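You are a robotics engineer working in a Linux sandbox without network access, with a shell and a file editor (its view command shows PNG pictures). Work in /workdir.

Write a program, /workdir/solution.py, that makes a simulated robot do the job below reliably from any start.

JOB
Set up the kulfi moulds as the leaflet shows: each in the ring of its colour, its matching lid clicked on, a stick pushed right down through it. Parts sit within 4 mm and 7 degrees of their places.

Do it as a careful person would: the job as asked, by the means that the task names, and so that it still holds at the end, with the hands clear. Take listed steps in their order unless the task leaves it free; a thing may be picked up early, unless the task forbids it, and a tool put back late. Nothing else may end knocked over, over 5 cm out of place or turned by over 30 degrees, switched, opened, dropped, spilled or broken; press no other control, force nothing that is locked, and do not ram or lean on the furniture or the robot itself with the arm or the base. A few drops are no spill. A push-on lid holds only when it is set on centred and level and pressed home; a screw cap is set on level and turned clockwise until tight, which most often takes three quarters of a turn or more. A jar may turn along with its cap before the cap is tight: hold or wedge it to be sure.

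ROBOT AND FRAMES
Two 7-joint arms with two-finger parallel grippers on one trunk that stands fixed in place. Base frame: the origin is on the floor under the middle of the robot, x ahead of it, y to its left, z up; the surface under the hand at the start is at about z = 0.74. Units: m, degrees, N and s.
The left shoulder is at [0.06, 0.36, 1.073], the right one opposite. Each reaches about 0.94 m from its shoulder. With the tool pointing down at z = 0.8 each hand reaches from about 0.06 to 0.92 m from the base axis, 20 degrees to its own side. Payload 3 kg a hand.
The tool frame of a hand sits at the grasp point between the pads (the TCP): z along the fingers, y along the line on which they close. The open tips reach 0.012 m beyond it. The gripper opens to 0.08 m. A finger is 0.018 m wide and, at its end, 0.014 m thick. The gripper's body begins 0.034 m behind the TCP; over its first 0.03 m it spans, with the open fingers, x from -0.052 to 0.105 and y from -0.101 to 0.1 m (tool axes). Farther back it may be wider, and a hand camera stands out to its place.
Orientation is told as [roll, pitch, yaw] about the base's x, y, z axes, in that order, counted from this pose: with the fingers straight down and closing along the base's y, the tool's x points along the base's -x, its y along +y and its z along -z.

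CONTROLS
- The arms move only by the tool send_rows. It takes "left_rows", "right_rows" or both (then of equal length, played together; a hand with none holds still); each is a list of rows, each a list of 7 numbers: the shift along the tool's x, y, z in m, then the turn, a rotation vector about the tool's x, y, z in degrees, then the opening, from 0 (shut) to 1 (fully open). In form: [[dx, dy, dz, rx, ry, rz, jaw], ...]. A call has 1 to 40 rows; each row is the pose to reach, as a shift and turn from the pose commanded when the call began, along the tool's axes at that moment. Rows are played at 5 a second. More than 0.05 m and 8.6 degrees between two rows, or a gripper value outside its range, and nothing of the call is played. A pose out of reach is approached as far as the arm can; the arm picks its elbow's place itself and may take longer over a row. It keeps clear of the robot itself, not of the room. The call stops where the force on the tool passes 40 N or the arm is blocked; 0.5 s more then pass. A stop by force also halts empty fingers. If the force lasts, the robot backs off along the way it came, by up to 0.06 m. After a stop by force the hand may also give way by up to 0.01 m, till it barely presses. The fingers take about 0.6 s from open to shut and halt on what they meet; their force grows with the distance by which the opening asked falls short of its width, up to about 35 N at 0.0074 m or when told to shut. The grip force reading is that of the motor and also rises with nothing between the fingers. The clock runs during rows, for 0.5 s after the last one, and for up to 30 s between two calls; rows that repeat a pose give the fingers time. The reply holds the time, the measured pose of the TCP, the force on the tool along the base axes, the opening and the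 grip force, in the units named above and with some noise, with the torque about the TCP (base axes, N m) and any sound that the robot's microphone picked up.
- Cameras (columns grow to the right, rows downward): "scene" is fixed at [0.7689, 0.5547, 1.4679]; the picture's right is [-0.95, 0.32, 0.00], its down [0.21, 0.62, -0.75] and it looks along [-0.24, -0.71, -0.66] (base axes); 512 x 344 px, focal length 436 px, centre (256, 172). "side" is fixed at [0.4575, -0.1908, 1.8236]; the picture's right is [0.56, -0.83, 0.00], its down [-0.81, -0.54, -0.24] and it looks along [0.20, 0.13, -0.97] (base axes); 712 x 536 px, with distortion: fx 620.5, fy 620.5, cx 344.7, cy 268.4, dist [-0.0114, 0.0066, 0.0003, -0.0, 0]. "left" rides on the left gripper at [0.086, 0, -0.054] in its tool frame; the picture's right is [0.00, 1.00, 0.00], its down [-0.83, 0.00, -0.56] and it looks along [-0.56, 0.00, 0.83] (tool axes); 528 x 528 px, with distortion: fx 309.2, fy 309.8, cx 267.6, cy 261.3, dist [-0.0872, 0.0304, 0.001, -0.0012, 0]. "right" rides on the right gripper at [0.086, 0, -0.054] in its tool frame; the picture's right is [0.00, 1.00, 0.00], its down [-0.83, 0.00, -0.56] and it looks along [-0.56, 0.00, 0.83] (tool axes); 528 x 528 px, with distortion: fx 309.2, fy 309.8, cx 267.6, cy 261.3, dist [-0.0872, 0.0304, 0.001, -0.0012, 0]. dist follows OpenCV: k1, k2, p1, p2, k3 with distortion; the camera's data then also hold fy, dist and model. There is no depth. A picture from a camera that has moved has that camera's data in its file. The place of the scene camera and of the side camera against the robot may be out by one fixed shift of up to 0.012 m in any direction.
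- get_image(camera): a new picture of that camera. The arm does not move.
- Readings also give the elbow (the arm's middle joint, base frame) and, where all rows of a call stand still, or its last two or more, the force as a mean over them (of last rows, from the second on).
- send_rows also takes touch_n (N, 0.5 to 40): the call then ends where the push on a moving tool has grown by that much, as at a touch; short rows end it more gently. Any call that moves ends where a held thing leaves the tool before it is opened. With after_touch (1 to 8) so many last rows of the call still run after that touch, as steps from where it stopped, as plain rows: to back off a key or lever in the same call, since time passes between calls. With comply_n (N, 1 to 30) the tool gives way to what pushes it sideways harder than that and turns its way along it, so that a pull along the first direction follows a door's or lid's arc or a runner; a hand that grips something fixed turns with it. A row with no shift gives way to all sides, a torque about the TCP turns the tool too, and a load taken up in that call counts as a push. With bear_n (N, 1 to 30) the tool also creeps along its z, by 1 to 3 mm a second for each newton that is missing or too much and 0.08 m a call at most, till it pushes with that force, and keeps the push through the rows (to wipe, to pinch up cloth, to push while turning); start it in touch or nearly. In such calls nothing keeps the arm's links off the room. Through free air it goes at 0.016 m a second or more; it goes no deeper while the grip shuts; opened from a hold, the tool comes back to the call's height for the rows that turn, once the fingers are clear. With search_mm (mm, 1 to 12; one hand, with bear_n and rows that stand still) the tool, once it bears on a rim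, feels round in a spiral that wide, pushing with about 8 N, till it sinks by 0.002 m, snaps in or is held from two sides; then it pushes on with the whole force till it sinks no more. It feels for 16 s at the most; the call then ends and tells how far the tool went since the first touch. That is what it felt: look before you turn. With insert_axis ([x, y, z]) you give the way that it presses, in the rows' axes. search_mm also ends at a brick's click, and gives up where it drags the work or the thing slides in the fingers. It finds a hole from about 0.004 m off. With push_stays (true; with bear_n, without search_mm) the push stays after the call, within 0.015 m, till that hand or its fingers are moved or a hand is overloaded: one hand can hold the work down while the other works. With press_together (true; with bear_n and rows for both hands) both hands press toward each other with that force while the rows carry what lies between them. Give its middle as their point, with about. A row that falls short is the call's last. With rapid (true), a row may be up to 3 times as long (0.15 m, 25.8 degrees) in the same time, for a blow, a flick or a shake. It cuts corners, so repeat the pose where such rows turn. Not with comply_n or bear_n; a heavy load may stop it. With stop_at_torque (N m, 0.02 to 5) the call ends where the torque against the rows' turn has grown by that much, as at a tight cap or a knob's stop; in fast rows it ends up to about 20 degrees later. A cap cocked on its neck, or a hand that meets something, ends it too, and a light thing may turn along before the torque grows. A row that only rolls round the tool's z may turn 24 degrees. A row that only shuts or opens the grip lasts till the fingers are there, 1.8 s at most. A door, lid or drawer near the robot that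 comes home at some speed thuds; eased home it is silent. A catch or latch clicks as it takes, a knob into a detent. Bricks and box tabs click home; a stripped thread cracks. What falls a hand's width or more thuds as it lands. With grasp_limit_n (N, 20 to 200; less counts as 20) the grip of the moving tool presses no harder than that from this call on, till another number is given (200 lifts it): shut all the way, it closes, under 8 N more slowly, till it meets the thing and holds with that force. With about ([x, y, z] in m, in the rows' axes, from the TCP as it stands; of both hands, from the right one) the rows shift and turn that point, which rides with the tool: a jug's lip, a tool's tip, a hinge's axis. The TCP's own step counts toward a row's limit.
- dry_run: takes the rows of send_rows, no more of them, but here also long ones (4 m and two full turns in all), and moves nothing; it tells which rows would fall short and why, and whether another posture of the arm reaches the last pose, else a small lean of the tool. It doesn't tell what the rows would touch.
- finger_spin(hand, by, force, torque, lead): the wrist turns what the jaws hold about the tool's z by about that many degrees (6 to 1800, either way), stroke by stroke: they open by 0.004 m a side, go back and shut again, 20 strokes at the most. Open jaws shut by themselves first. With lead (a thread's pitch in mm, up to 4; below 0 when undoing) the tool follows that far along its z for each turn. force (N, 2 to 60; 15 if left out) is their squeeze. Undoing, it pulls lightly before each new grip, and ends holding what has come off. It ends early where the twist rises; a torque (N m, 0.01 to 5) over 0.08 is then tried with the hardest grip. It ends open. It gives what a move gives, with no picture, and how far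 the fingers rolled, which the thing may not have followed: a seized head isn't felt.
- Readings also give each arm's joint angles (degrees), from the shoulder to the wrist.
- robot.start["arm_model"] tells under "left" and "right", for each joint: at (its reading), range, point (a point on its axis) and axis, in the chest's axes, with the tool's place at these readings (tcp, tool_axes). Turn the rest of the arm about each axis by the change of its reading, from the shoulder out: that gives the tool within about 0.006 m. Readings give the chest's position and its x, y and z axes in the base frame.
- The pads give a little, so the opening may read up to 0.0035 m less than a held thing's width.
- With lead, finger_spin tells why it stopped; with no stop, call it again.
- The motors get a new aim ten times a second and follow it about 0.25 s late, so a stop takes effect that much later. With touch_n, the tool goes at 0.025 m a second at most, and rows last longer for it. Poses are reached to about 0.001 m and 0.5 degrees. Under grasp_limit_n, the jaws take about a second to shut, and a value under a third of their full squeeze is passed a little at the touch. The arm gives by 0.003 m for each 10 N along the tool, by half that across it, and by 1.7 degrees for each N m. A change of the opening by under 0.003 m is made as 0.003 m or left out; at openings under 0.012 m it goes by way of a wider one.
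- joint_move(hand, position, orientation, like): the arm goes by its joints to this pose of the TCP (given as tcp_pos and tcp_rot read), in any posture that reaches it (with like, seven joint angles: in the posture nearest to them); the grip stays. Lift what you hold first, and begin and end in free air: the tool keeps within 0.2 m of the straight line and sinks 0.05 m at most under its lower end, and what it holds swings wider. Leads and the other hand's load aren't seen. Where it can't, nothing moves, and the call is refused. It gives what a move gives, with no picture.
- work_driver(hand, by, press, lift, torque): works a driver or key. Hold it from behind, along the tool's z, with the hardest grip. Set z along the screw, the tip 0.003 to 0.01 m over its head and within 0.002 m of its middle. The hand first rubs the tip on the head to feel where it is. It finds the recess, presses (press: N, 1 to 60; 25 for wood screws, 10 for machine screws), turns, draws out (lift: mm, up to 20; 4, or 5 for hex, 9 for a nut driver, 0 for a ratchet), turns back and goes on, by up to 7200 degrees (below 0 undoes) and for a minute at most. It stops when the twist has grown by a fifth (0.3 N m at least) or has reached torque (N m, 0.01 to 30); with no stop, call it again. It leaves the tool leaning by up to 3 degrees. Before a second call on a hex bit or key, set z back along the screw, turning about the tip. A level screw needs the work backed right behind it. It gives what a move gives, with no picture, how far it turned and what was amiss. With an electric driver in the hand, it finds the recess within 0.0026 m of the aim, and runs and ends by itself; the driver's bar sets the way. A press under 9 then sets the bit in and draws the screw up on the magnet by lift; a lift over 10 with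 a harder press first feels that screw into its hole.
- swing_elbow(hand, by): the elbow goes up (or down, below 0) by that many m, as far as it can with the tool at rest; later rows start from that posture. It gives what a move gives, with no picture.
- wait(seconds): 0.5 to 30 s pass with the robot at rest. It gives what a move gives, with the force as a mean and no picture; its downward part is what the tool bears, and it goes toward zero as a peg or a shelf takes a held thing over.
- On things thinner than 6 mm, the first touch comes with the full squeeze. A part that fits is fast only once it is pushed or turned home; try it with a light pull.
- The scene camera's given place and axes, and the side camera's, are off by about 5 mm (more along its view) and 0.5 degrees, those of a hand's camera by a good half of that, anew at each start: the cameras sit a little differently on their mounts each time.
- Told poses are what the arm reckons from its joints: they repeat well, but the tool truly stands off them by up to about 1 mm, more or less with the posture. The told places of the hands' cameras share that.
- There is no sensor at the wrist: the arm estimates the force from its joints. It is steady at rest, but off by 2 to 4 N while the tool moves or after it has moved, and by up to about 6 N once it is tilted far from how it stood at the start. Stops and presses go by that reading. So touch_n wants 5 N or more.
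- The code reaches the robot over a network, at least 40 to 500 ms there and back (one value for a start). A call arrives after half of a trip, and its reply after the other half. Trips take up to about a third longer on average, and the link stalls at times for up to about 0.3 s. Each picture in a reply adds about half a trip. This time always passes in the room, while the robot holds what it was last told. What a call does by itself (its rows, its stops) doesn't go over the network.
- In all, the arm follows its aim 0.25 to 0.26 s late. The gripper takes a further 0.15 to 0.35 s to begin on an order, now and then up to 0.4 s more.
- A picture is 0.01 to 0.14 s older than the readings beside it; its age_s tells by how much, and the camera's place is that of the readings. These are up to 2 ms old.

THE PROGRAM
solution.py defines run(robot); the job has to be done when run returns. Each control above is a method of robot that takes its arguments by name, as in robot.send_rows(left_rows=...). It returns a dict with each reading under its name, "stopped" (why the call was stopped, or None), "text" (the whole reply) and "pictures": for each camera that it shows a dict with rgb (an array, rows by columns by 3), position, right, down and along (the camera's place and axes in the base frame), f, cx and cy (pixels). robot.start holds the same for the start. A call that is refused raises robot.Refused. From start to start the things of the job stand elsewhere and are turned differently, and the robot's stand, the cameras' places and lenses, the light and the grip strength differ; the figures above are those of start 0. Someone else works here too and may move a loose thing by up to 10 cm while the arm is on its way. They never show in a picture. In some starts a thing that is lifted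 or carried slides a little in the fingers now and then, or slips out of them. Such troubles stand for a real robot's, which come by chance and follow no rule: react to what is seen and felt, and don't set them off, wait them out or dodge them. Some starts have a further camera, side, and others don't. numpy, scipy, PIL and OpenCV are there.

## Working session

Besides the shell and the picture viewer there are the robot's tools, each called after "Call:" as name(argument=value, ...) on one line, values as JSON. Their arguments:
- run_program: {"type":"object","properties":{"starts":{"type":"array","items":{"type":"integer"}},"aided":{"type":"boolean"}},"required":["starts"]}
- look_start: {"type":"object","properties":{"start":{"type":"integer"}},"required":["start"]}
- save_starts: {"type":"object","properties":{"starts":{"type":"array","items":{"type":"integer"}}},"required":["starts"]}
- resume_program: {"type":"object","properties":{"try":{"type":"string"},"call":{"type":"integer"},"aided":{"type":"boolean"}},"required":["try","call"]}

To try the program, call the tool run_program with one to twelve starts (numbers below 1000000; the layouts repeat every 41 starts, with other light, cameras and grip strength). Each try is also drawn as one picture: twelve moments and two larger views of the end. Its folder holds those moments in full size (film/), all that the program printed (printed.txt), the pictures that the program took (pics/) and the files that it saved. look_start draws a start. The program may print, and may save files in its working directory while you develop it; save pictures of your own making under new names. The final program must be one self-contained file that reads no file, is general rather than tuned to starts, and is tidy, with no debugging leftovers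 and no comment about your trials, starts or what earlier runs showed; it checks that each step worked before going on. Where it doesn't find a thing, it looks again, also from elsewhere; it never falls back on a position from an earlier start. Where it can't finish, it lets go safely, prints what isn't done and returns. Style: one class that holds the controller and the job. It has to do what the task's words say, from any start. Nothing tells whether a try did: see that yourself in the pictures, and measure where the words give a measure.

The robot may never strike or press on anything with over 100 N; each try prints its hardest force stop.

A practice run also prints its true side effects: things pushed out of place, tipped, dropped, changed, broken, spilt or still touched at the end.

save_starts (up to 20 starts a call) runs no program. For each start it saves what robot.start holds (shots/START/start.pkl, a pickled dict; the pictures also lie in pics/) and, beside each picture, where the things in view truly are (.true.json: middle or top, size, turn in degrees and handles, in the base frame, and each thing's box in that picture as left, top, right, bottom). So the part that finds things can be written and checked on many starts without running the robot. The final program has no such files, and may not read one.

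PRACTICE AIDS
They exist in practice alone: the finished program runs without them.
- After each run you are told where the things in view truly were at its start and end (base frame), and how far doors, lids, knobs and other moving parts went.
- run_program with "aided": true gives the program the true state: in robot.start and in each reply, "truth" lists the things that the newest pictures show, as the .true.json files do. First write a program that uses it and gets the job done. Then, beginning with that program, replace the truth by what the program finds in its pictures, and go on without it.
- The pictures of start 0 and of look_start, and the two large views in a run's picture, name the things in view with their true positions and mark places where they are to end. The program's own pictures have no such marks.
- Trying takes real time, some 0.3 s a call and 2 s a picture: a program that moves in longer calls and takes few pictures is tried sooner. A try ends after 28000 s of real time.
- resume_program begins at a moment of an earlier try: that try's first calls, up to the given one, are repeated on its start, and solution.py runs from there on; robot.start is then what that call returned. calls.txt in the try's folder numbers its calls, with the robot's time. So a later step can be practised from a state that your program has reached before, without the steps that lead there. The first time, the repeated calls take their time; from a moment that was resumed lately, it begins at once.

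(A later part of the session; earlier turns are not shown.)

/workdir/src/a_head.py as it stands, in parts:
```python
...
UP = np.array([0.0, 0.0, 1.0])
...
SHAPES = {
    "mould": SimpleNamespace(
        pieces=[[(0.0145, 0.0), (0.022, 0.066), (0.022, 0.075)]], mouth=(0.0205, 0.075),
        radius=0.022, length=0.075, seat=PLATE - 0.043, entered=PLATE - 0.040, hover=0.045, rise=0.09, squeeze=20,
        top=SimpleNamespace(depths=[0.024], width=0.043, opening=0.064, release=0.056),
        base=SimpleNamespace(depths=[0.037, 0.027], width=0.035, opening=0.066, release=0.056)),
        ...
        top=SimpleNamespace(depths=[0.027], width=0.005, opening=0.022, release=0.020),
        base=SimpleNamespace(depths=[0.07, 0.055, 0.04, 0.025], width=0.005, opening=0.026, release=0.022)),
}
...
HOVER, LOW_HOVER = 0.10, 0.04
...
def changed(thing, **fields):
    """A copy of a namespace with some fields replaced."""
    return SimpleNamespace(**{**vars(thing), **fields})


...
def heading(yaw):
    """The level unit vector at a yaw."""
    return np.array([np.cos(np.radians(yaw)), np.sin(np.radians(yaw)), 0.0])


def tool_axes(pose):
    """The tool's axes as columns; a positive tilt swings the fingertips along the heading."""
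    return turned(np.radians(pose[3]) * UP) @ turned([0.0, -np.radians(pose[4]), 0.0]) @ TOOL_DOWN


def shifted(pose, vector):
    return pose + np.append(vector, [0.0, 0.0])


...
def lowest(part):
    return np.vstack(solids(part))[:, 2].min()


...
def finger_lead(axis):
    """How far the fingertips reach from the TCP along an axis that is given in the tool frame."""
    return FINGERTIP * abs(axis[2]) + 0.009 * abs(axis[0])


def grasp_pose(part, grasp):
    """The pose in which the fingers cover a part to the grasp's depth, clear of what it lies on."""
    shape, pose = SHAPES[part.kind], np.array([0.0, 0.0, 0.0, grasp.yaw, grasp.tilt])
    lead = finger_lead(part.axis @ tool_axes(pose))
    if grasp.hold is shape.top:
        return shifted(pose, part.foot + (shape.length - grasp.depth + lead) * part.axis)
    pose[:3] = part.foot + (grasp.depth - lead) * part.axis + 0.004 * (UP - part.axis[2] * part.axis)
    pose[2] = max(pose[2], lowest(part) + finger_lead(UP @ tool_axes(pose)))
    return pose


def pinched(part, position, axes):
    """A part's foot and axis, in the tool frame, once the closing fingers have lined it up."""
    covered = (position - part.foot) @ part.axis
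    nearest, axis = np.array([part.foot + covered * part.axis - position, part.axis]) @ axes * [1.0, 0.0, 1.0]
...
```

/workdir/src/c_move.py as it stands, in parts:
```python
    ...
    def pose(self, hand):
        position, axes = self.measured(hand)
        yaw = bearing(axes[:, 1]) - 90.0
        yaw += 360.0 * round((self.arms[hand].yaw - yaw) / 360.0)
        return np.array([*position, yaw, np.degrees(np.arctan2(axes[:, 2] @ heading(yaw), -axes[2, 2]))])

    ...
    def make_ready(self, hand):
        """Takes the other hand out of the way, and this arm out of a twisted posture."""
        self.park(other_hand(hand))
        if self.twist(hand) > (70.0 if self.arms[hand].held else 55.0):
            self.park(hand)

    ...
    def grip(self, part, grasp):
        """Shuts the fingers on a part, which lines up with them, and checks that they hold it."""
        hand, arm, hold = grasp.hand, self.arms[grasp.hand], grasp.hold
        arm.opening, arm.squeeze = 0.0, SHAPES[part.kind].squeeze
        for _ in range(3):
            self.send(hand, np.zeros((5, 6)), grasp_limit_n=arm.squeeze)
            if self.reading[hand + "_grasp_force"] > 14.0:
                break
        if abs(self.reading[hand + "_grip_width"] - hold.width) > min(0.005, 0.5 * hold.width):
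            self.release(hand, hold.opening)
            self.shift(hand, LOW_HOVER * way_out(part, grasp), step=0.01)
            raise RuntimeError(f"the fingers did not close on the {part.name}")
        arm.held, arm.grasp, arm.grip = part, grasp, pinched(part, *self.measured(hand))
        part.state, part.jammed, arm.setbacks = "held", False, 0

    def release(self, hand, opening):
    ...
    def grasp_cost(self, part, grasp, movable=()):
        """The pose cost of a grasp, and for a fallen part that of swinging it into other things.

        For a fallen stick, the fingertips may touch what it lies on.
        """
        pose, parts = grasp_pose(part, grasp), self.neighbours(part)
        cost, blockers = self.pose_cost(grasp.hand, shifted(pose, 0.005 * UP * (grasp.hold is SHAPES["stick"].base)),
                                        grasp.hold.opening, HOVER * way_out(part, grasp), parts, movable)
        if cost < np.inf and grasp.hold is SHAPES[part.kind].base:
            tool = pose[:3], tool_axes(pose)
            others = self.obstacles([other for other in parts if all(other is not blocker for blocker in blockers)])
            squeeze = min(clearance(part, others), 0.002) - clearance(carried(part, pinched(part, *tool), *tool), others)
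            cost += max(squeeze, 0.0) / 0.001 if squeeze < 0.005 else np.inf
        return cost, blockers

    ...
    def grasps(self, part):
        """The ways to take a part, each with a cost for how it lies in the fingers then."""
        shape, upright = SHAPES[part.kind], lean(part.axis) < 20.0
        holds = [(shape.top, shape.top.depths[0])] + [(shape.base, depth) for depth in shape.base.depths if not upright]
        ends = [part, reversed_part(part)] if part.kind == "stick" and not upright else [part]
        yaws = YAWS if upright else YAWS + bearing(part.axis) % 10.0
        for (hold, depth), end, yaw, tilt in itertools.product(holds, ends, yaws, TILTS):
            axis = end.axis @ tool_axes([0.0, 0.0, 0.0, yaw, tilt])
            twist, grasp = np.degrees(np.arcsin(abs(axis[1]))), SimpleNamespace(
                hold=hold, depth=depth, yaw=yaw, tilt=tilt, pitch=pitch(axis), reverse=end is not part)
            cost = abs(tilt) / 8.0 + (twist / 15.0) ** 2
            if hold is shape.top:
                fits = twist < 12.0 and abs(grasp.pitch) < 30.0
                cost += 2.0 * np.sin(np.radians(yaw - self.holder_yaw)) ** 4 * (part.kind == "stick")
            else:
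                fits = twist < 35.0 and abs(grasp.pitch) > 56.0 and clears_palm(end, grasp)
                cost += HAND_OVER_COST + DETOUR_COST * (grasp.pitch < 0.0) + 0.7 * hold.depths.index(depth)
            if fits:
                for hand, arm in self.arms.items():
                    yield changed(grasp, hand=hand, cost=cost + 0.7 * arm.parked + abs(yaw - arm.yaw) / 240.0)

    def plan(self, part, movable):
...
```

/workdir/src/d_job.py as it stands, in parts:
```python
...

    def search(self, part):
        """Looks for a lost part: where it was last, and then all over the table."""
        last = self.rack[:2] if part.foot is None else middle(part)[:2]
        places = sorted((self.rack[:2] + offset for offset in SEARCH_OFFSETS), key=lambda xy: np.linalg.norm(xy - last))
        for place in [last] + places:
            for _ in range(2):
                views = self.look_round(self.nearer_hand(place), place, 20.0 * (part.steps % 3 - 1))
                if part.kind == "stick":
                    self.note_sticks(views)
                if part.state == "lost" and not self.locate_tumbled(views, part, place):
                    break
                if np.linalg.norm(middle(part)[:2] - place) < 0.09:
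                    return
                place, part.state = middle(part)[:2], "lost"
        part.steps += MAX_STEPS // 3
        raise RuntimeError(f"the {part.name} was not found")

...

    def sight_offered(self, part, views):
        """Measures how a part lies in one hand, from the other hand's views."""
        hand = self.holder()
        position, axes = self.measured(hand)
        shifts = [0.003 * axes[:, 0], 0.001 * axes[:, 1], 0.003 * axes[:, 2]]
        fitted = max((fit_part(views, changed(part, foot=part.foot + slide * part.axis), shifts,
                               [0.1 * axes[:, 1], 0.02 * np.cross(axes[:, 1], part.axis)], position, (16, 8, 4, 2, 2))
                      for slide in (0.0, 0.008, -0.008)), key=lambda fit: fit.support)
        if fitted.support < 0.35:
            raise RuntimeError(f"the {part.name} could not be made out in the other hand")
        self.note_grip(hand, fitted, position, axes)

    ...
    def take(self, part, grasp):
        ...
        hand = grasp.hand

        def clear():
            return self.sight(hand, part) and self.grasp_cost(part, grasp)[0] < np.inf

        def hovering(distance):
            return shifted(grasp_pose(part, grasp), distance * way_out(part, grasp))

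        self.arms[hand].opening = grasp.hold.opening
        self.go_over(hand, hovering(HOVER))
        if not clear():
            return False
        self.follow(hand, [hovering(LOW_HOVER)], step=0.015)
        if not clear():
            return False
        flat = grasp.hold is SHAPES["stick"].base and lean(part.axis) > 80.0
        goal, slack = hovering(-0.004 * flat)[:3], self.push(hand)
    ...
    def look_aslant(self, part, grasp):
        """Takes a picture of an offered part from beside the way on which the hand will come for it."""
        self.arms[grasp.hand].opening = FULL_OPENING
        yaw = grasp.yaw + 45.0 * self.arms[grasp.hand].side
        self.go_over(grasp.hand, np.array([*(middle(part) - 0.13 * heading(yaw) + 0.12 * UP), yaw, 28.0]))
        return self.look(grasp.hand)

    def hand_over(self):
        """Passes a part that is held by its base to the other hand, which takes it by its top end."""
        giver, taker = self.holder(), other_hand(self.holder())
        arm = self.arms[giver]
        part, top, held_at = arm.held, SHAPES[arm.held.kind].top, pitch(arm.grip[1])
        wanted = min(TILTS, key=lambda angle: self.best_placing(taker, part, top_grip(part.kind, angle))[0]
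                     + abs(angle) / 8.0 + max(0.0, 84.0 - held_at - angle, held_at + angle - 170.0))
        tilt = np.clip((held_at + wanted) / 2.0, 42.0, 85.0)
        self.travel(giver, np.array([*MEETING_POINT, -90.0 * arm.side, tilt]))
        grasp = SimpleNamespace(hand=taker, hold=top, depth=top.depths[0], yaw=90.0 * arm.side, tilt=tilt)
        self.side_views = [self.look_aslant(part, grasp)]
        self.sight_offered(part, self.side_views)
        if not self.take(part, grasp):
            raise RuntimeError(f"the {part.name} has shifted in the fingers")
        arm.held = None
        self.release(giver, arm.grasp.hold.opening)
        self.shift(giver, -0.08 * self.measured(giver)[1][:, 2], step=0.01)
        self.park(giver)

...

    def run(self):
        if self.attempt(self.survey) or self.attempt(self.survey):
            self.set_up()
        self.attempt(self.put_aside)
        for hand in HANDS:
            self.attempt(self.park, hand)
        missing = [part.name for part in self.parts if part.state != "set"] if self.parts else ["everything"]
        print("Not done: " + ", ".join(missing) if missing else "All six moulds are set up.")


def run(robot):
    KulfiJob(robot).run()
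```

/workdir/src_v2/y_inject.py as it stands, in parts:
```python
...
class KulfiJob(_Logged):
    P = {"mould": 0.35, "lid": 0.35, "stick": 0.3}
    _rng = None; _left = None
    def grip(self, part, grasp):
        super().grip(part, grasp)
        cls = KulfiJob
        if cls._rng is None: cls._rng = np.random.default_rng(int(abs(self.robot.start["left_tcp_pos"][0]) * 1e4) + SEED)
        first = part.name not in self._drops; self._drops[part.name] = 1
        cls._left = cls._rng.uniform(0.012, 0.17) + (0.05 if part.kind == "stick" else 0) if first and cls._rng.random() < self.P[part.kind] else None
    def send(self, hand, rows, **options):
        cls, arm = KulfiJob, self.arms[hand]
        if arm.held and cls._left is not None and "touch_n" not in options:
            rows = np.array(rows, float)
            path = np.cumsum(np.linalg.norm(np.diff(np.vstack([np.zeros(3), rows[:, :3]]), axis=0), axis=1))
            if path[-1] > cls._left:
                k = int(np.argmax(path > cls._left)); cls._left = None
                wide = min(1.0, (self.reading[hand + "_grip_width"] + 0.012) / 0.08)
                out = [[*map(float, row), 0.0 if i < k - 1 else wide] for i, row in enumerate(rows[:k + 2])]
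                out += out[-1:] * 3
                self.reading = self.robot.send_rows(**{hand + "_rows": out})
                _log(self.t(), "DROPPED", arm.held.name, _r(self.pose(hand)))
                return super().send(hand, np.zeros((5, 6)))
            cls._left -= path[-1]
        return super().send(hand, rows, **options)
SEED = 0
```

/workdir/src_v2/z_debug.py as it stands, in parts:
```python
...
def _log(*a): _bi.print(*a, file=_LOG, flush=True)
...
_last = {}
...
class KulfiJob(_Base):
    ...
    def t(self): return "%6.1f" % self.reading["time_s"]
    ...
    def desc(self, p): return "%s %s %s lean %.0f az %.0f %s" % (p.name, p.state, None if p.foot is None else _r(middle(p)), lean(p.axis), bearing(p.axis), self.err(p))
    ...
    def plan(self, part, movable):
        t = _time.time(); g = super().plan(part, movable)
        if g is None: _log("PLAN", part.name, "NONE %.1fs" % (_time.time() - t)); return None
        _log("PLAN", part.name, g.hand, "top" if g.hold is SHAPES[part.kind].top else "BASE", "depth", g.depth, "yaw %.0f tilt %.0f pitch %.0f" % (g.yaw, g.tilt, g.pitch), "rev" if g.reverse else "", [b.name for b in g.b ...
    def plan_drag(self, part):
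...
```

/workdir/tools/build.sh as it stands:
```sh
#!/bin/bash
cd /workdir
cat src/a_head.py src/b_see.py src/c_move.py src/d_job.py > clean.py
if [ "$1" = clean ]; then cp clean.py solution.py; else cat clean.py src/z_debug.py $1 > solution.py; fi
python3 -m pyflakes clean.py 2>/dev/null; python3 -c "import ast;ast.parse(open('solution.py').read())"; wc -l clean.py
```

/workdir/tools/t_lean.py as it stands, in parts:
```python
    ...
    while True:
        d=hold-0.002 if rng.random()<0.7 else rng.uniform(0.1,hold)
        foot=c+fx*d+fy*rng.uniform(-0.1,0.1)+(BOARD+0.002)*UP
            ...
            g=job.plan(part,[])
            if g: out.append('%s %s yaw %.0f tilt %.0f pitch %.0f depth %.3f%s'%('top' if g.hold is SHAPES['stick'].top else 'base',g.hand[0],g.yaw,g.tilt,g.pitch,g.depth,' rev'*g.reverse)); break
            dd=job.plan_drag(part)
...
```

```bash
cd /workdir; python3 - <<'EOF'
def sub(path, old, new):
    s=open(path).read(); assert s.count(old)==1, (path, old[:60], s.count(old))
    open(path,'w').write(s.replace(old,new))
A,B,C,D='src/a_head.py','src/b_see.py','src/c_move.py','src/d_job.py'
sub(C,'''(70.0 if self.arms[hand].held else 55.0):''','''60.0:''')
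sub(D,'''grasp.yaw + 45.0 * self.arms''','''grasp.yaw - 45.0 * self.arms''')
sub(D,'''- 0.13 * heading(yaw) + 0.12 * UP''','''- 0.11 * heading(yaw) + 0.10 * UP''')
sub(D,'''[0.003 * axes[:, 0], 0.001 * axes[:, 1], 0.003 * axes[:, 2]]''','''[0.003 * axes[:, 0], 0.002 * axes[:, 1], 0.003 * axes[:, 2]]''')
I='src/y_inject.py'
sub(I,'''P = {"mould": 0.35, "lid": 0.35, "stick": 0.3}''','''P = {"mould": 0.15, "lid": 0.12, "stick": 0.4}''')
sub(I,'''        cls._left = cls._rng.uniform(0.012, 0.17) + (0.05 if part.kind == "stick" else 0) if first and''','''        first = first and not any(p.stuck_at is not None and p.state != "set" for p in self.parts)
        cls._left = cls._rng.uniform(0.02, 0.19) + (0.05 if part.kind == "stick" else 0) if first and''')
sub(I,'''        cls, arm = KulfiJob, self.arms[hand]
''','''        cls, arm = KulfiJob, self.arms[hand]
        if self.reading["time_s"] > 1500:
            _log(self.t(), "END CUTOFF", [p.name for p in self.parts if p.state != "set"]); raise SystemExit
''')
Z='src/z_debug.py'
sub(Z,'''    def search(self, part):''','''    def sight_offered(self, part, views):
        _last["best"] = 0
        try: super().sight_offered(part, views)
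        finally: _log("OFFERED", len(views), "support %.2f" % _last["best"], self.desc(part))
    def search(self, part):''')
sub(I,'''SEED = 0''','''    def run(self):
        try: super().run()
        except SystemExit: pass
SEED = 1''')
EOF
bash tools/build.sh clean; python3 tools/t_lean.py 0 27
```

```text
1718 clean.py
start10 5 rack [0.67, -0.06] d 0.132 y -0.08 lean 54 az 29 ['base r yaw 141 tilt 21 pitch 75 depth 0.055'] 1s
start11 3 rack [0.62, -0.01] d 0.108 y 0.08 lean 38 az 14 ['base l yaw 26 tilt 0 pitch 149 depth 0.025 rev'] 2s
start12 4 rack [0.67, -0.06] d 0.133 y -0.09 lean 52 az -10 ['base r yaw 180 tilt 14 pitch 65 depth 0.070'] 1s
start13 2 rack [0.67, -0.01] d 0.133 y -0.08 lean 51 az -11 ['base r yaw 181 tilt 14 pitch 65 depth 0.070'] 1s
start14 5 rack [0.62, 0.04] d 0.104 y 0.05 lean 35 az -17 ['base l yaw 66 tilt 0 pitch 156 depth 0.025 rev'] 2s
start18 1 rack [0.62, -0.01] d 0.105 y 0.09 lean 35 az 4 ['base l yaw 37 tilt 0 pitch 152 depth 0.025 rev'] 1s
start19 2 rack [0.62, -0.06] d 0.133 y -0.05 lean 52 az 11 ['base r yaw 179 tilt 14 pitch 65 depth 0.070'] 1s
start20 4 rack [0.61, 0.04] d 0.109 y 0.01 lean 39 az 19 ['drag [-0.03, 0.01]', 'drag [-0.03, 0.01]', 'base l yaw -19 tilt 0 pitch 141 depth 0.025 rev'] 10s
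start21 0 rack [0.62, -0.16] d 0.133 y 0.05 lean 63 az -50 ['drag [0.0, -0.03]', 'drag [-0.0, 0.03]', 'drag [0.0, -0.03]', 'base r yaw 10 tilt -21 pitch 103 depth 0.070 rev'] 10s
start10 5 rack [0.67, -0.06] d 0.119 y -0.05 lean 48 az -31 ['stuck', 'stuck'] 6s
start11 1 rack [0.62, -0.01] d 0.133 y 0.01 lean 53 az -23 ['stuck', 'stuck'] 9s
start12 5 rack [0.67, -0.06] d 0.133 y -0.04 lean 52 az 8 ['base r yaw 182 tilt 14 pitch 65 depth 0.070'] 1s
start13 2 rack [0.67, -0.01] d 0.133 y -0.01 lean 64 az -53 ['drag [-0.07, -0.13]', 'base r yaw 53 tilt 0 pitch 116 depth 0.070 rev'] 3s
start14 4 rack [0.62, 0.04] d 0.133 y 0.08 lean 52 az 11 ['base l yaw 28 tilt 0 pitch 136 depth 0.040 rev'] 2s
start18 4 rack [0.62, -0.01] d 0.134 y 0.05 lean 57 az 36 ['base l yaw -186 tilt 14 pitch -113 depth 0.070 rev'] 2s
start19 3 rack [0.62, -0.06] d 0.133 y 0.05 lean 51 az -10 ['base r yaw 181 tilt 14 pitch 65 depth 0.070'] 1s
start20 4 rack [0.61, 0.04] d 0.134 y 0.05 lean 55 az 30 ['stuck', 'drag [-0.02, 0.02]', 'base l yaw -200 tilt 21 pitch 76 depth 0.025'] 9s
start21 2 rack [0.62, -0.16] d 0.133 y 0.07 lean 53 az -17 ['drag [0.03, -0.0]', 'base r yaw 18 tilt 7 pitch 134 depth 0.040 rev'] 5s
start10 3 rack [0.67, -0.06] d 0.131 y -0.07 lean 51 az -12 ['drag [-0.02, -0.03]', 'base r yaw 52 tilt 0 pitch 137 depth 0.025 rev'] 5s
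start11 5 rack [0.62, -0.01] d 0.133 y -0.07 lean 52 az 15 ['base r yaw 165 tilt 21 pitch 73 depth 0.055'] 1s
start12 2 rack [0.67, -0.06] d 0.133 y 0.02 lean 56 az -32 ['stuck', 'stuck'] 6s
start13 1 rack [0.67, -0.01] d 0.128 y -0.00 lean 51 az -25 ['stuck', 'drag [0.03, -0.01]', 'base r yaw 35 tilt 0 pitch 129 depth 0.025 rev'] 8s
start14 2 rack [0.62, 0.04] d 0.113 y -0.03 lean 57 az 56 ['drag [0.01, -0.03]', 'drag [0.01, 0.03]', 'base l yaw -16 tilt -7 pitch 124 depth 0.040 rev'] 10s
start18 3 rack [0.62, -0.01] d 0.112 y 0.06 lean 40 az -18 ['drag [-0.06, -0.02]', 'drag [0.03, 0.01]', 'drag [-0.03, -0.01]', 'drag [0.03, 0.01]', 'drag [-0.03, -0.01]', 'drag [0.03, 0.01]'] 29s
start19 2 rack [0.62, -0.06] d 0.133 y 0.01 lean 53 az -23 ['stuck', 'stuck'] 9s
start20 2 rack [0.61, 0.04] d 0.105 y 0.04 lean 36 az -18 ['base l yaw 58 tilt -14 pitch 137 depth 0.025 rev'] 2s
start21 0 rack [0.62, -0.16] d 0.133 y 0.05 lean 52 az -16 ['base r yaw 177 tilt 14 pitch 65 depth 0.070'] 1s
ok 22 of 27
```

```bash
cd /workdir; python3 - <<'EOF'
def sub(path, old, new):
    s=open(path).read(); assert s.count(old)==1, (path, old[:60], s.count(old))
    open(path,'w').write(s.replace(old,new))
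A,B,C,D='src/a_head.py','src/b_see.py','src/c_move.py','src/d_job.py'
sub(A,'''    pose[2] = max(pose[2], lowest(part) + finger_lead(UP @ tool_axes(pose)))
    return pose
''','''    pose[2] = max(pose[2], lowest(part) + finger_lead(UP @ tool_axes(pose)))
    return shifted(pose, grasp.aside * heading(grasp.yaw + 90.0))


def grasp_opening(grasp):
    return grasp.hold.opening + 2.0 * abs(grasp.aside)
''')
sub(A,'''depths=[0.07, 0.055, 0.04, 0.025], width=0.005, opening=0.026, release=0.022''','''depths=[0.07, 0.055, 0.08, 0.04, 0.025], width=0.005, opening=0.022, release=0.022''')
sub(C,'''            self.release(hand, hold.opening)
''','''            self.release(hand, grasp_opening(grasp))
''')
sub(C,'''                                        grasp.hold.opening, HOVER''','''                                        grasp_opening(grasp), HOVER''')
sub(C,'''        """The ways to take a part, each with a cost for how it lies in the fingers then."""''','''        """The ways to take a part, each with a cost for how it lies in the fingers then.

        Fingers that shut aslant on a stick may do so aside of it, and so sweep it out into the open.
        """''')
sub(C,'''            if fits:
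                for hand, arm in self.arms.items():
                    yield changed(grasp, hand=hand, cost=cost + 0.7 * arm.parked + abs(yaw - arm.yaw) / 240.0)
''','''            asides = (0.0, 0.011, -0.011, 0.022, -0.022) if part.kind == "stick" and twist > 12.0 else (0.0,)
            for aside, (hand, arm) in itertools.product(asides, self.arms.items()) if fits else ():
                yield changed(grasp, hand=hand, aside=aside,
                              cost=cost + abs(aside) / 0.01 + 0.7 * arm.parked + abs(yaw - arm.yaw) / 240.0)
''')
sub(C,'''hold=hold, depth=depth, yaw=yaw, tilt=tilt, pitch''','''hold=hold, depth=depth, yaw=yaw, tilt=tilt, aside=0.0, pitch''')
sub(D,'''self.arms[hand].opening = grasp.hold.opening''','''self.arms[hand].opening = grasp_opening(grasp)''')
sub(D,'''yaw=90.0 * arm.side, tilt=tilt)''','''yaw=90.0 * arm.side, tilt=tilt, aside=0.0)''')
sub('tools/t_lean.py',"rng.random()<0.7","rng.random()<0.9")
sub('tools/t_lean.py',"""pitch %.0f depth %.3f%s'%('top' if g.hold is SHAPES['stick'].top else 'base',g.hand[0],g.yaw,g.tilt,g.pitch,g.depth,""","""pitch %.0f depth %.3f aside %.3f%s'%('top' if g.hold is SHAPES['stick'].top else 'base',g.hand[0],g.yaw,g.tilt,g.pitch,g.depth,g.aside,""")
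sub('src/z_debug.py','''"depth", g.depth,''','''"depth", g.depth, "aside", g.aside,''')
EOF
bash tools/build.sh clean; python3 tools/t_lean.py 0 36 | cut -c1-220
```

```text
1726 clean.py
start10 5 rack [0.67, -0.06] d 0.132 y 0.01 lean 54 az -28 ['base r yaw 178 tilt 14 pitch 64 depth 0.070 aside 0.022'] 3s
start11 3 rack [0.62, -0.01] d 0.133 y 0.01 lean 52 az 9 ['base r yaw 11 tilt -14 pitch 116 depth 0.080 aside -0.022 rev'] 6s
start12 2 rack [0.67, -0.06] d 0.133 y -0.08 lean 52 az -15 ['base r yaw -5 tilt -14 pitch 115 depth 0.080 aside -0.022 rev'] 2s
start13 2 rack [0.67, -0.01] d 0.133 y 0.02 lean 51 az 2 ['drag [0.02, 0.02]', 'base l yaw -2 tilt 0 pitch 129 depth 0.040 aside 0.000 rev'] 8s
start14 2 rack [0.62, 0.04] d 0.133 y -0.02 lean 51 az -7 ['base l yaw 7 tilt -14 pitch 115 depth 0.080 aside 0.000 rev'] 4s
start18 5 rack [0.62, -0.01] d 0.134 y 0.02 lean 58 az 40 ['base l yaw 0 tilt -14 pitch 115 depth 0.070 aside -0.022 rev'] 4s
start19 2 rack [0.62, -0.06] d 0.133 y 0.02 lean 51 az 7 ['base r yaw -7 tilt -14 pitch 115 depth 0.080 aside 0.000 rev'] 5s
start20 4 rack [0.61, 0.04] d 0.104 y 0.05 lean 35 az -17 ['base l yaw 67 tilt 0 pitch 156 depth 0.025 aside -0.022 rev'] 7s
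start21 4 rack [0.62, -0.16] d 0.105 y 0.09 lean 34 az 4 ['base r yaw 27 tilt -14 pitch 135 depth 0.055 aside -0.022 rev'] 2s
start10 5 rack [0.67, -0.06] d 0.132 y 0.05 lean 62 az -50 ['base r yaw 189 tilt 7 pitch 62 depth 0.080 aside 0.022'] 5s
start11 3 rack [0.62, -0.01] d 0.133 y -0.10 lean 51 az -2 ['base r yaw 2 tilt -14 pitch 115 depth 0.080 aside 0.000 rev'] 1s
start12 0 rack [0.67, -0.06] d 0.133 y 0.01 lean 54 az -23 ['stuck', 'stuck'] 13s
start13 0 rack [0.67, -0.01] d 0.133 y -0.02 lean 55 az 29 ['base l yaw -179 tilt 7 pitch -122 depth 0.070 aside -0.022 rev'] 5s
start14 3 rack [0.62, 0.04] d 0.133 y 0.03 lean 51 az 2 ['base l yaw -2 tilt -14 pitch 115 depth 0.080 aside 0.000 rev'] 1s
start18 5 rack [0.62, -0.01] d 0.134 y -0.01 lean 64 az -53 ['base r yaw 203 tilt 14 pitch -105 depth 0.080 aside 0.011 rev'] 5s
start19 4 rack [0.62, -0.06] d 0.133 y 0.08 lean 53 az 20 ['base l yaw -170 tilt 14 pitch 63 depth 0.070 aside -0.022'] 3s
start20 1 rack [0.61, 0.04] d 0.120 y -0.10 lean 45 az -6 ['base l yaw -24 tilt -7 pitch 132 depth 0.055 aside 0.000 rev'] 2s
start21 4 rack [0.62, -0.16] d 0.133 y 0.05 lean 52 az -10 ['base r yaw 181 tilt 14 pitch 65 depth 0.070 aside 0.000'] 1s
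start10 4 rack [0.67, -0.06] d 0.132 y 0.05 lean 55 az 30 ['stuck', 'base l yaw -1 tilt -7 pitch 122 depth 0.070 aside 0.022 rev'] 10s
start11 2 rack [0.62, -0.01] d 0.133 y 0.07 lean 52 az -17 ['base l yaw -183 tilt 14 pitch 65 depth 0.070 aside -0.022'] 3s
start12 3 rack [0.67, -0.06] d 0.133 y -0.09 lean 73 az 67 ['drag [0.0, -0.06]', 'base r yaw 93 tilt 28 pitch 100 depth 0.055 aside -0.022'] 9s
start13 5 rack [0.67, -0.01] d 0.133 y -0.00 lean 52 az -14 ['stuck', 'stuck'] 14s
start14 1 rack [0.62, 0.04] d 0.128 y -0.00 lean 51 az -25 ['drag [0.01, 0.03]', 'base l yaw -175 tilt 14 pitch 64 depth 0.080 aside 0.011'] 16s
start18 4 rack [0.62, -0.01] d 0.134 y -0.04 lean 52 az 4 ['base r yaw 176 tilt 14 pitch 66 depth 0.070 aside 0.000'] 2s
start19 4 rack [0.62, -0.06] d 0.133 y -0.02 lean 51 az -10 ['base r yaw 190 tilt 21 pitch 72 depth 0.055 aside 0.000'] 3s
start20 1 rack [0.61, 0.04] d 0.118 y 0.05 lean 44 az -16 ['drag [-0.03, -0.0]', 'drag [0.03, 0.01]', 'drag [-0.03, -0.01]', 'base l yaw 67 tilt 0 pitch 148 depth 0.040 aside -0.022 rev'] 44s
start21 1 rack [0.62, -0.16] d 0.133 y 0.04 lean 52 az -8 ['base r yaw 188 tilt 14 pitch 66 depth 0.070 aside 0.000'] 7s
start10 2 rack [0.67, -0.06] d 0.132 y 0.09 lean 52 az 17 ['base l yaw 23 tilt 0 pitch 136 depth 0.040 aside 0.000 rev'] 4s
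start11 2 rack [0.62, -0.01] d 0.133 y 0.02 lean 51 az 7 ['base l yaw -7 tilt -14 pitch 115 depth 0.080 aside 0.000 rev'] 6s
start12 4 rack [0.67, -0.06] d 0.133 y -0.10 lean 52 az -8 ['base r yaw 178 tilt 14 pitch 65 depth 0.070 aside 0.000'] 1s
start13 3 rack [0.67, -0.01] d 0.133 y 0.01 lean 56 az -33 ['base r yaw 3 tilt -7 pitch 121 depth 0.070 aside -0.011 rev'] 4s
start14 5 rack [0.62, 0.04] d 0.133 y -0.04 lean 57 az 37 ['base l yaw -177 tilt 14 pitch 64 depth 0.070 aside 0.022'] 5s
start18 2 rack [0.62, -0.01] d 0.134 y -0.09 lean 55 az 30 ['base r yaw 140 tilt 21 pitch 76 depth 0.055 aside 0.000'] 3s
start19 5 rack [0.62, -0.06] d 0.106 y 0.07 lean 36 az 16 ['base l yaw 24 tilt -21 pitch 130 depth 0.025 aside -0.022 rev'] 8s
start20 4 rack [0.61, 0.04] d 0.129 y -0.06 lean 52 az -22 ['base r yaw 2 tilt -14 pitch 116 depth 0.080 aside -0.022 rev'] 5s
start21 2 rack [0.62, -0.16] d 0.133 y -0.01 lean 52 az -11 ['base r yaw 181 tilt 14 pitch 65 depth 0.070 aside 0.000'] 3s
ok 34 of 36
```

```bash
cd /workdir; bash tools/build.sh src/y_inject.py
```

```text
1726 clean.py
```

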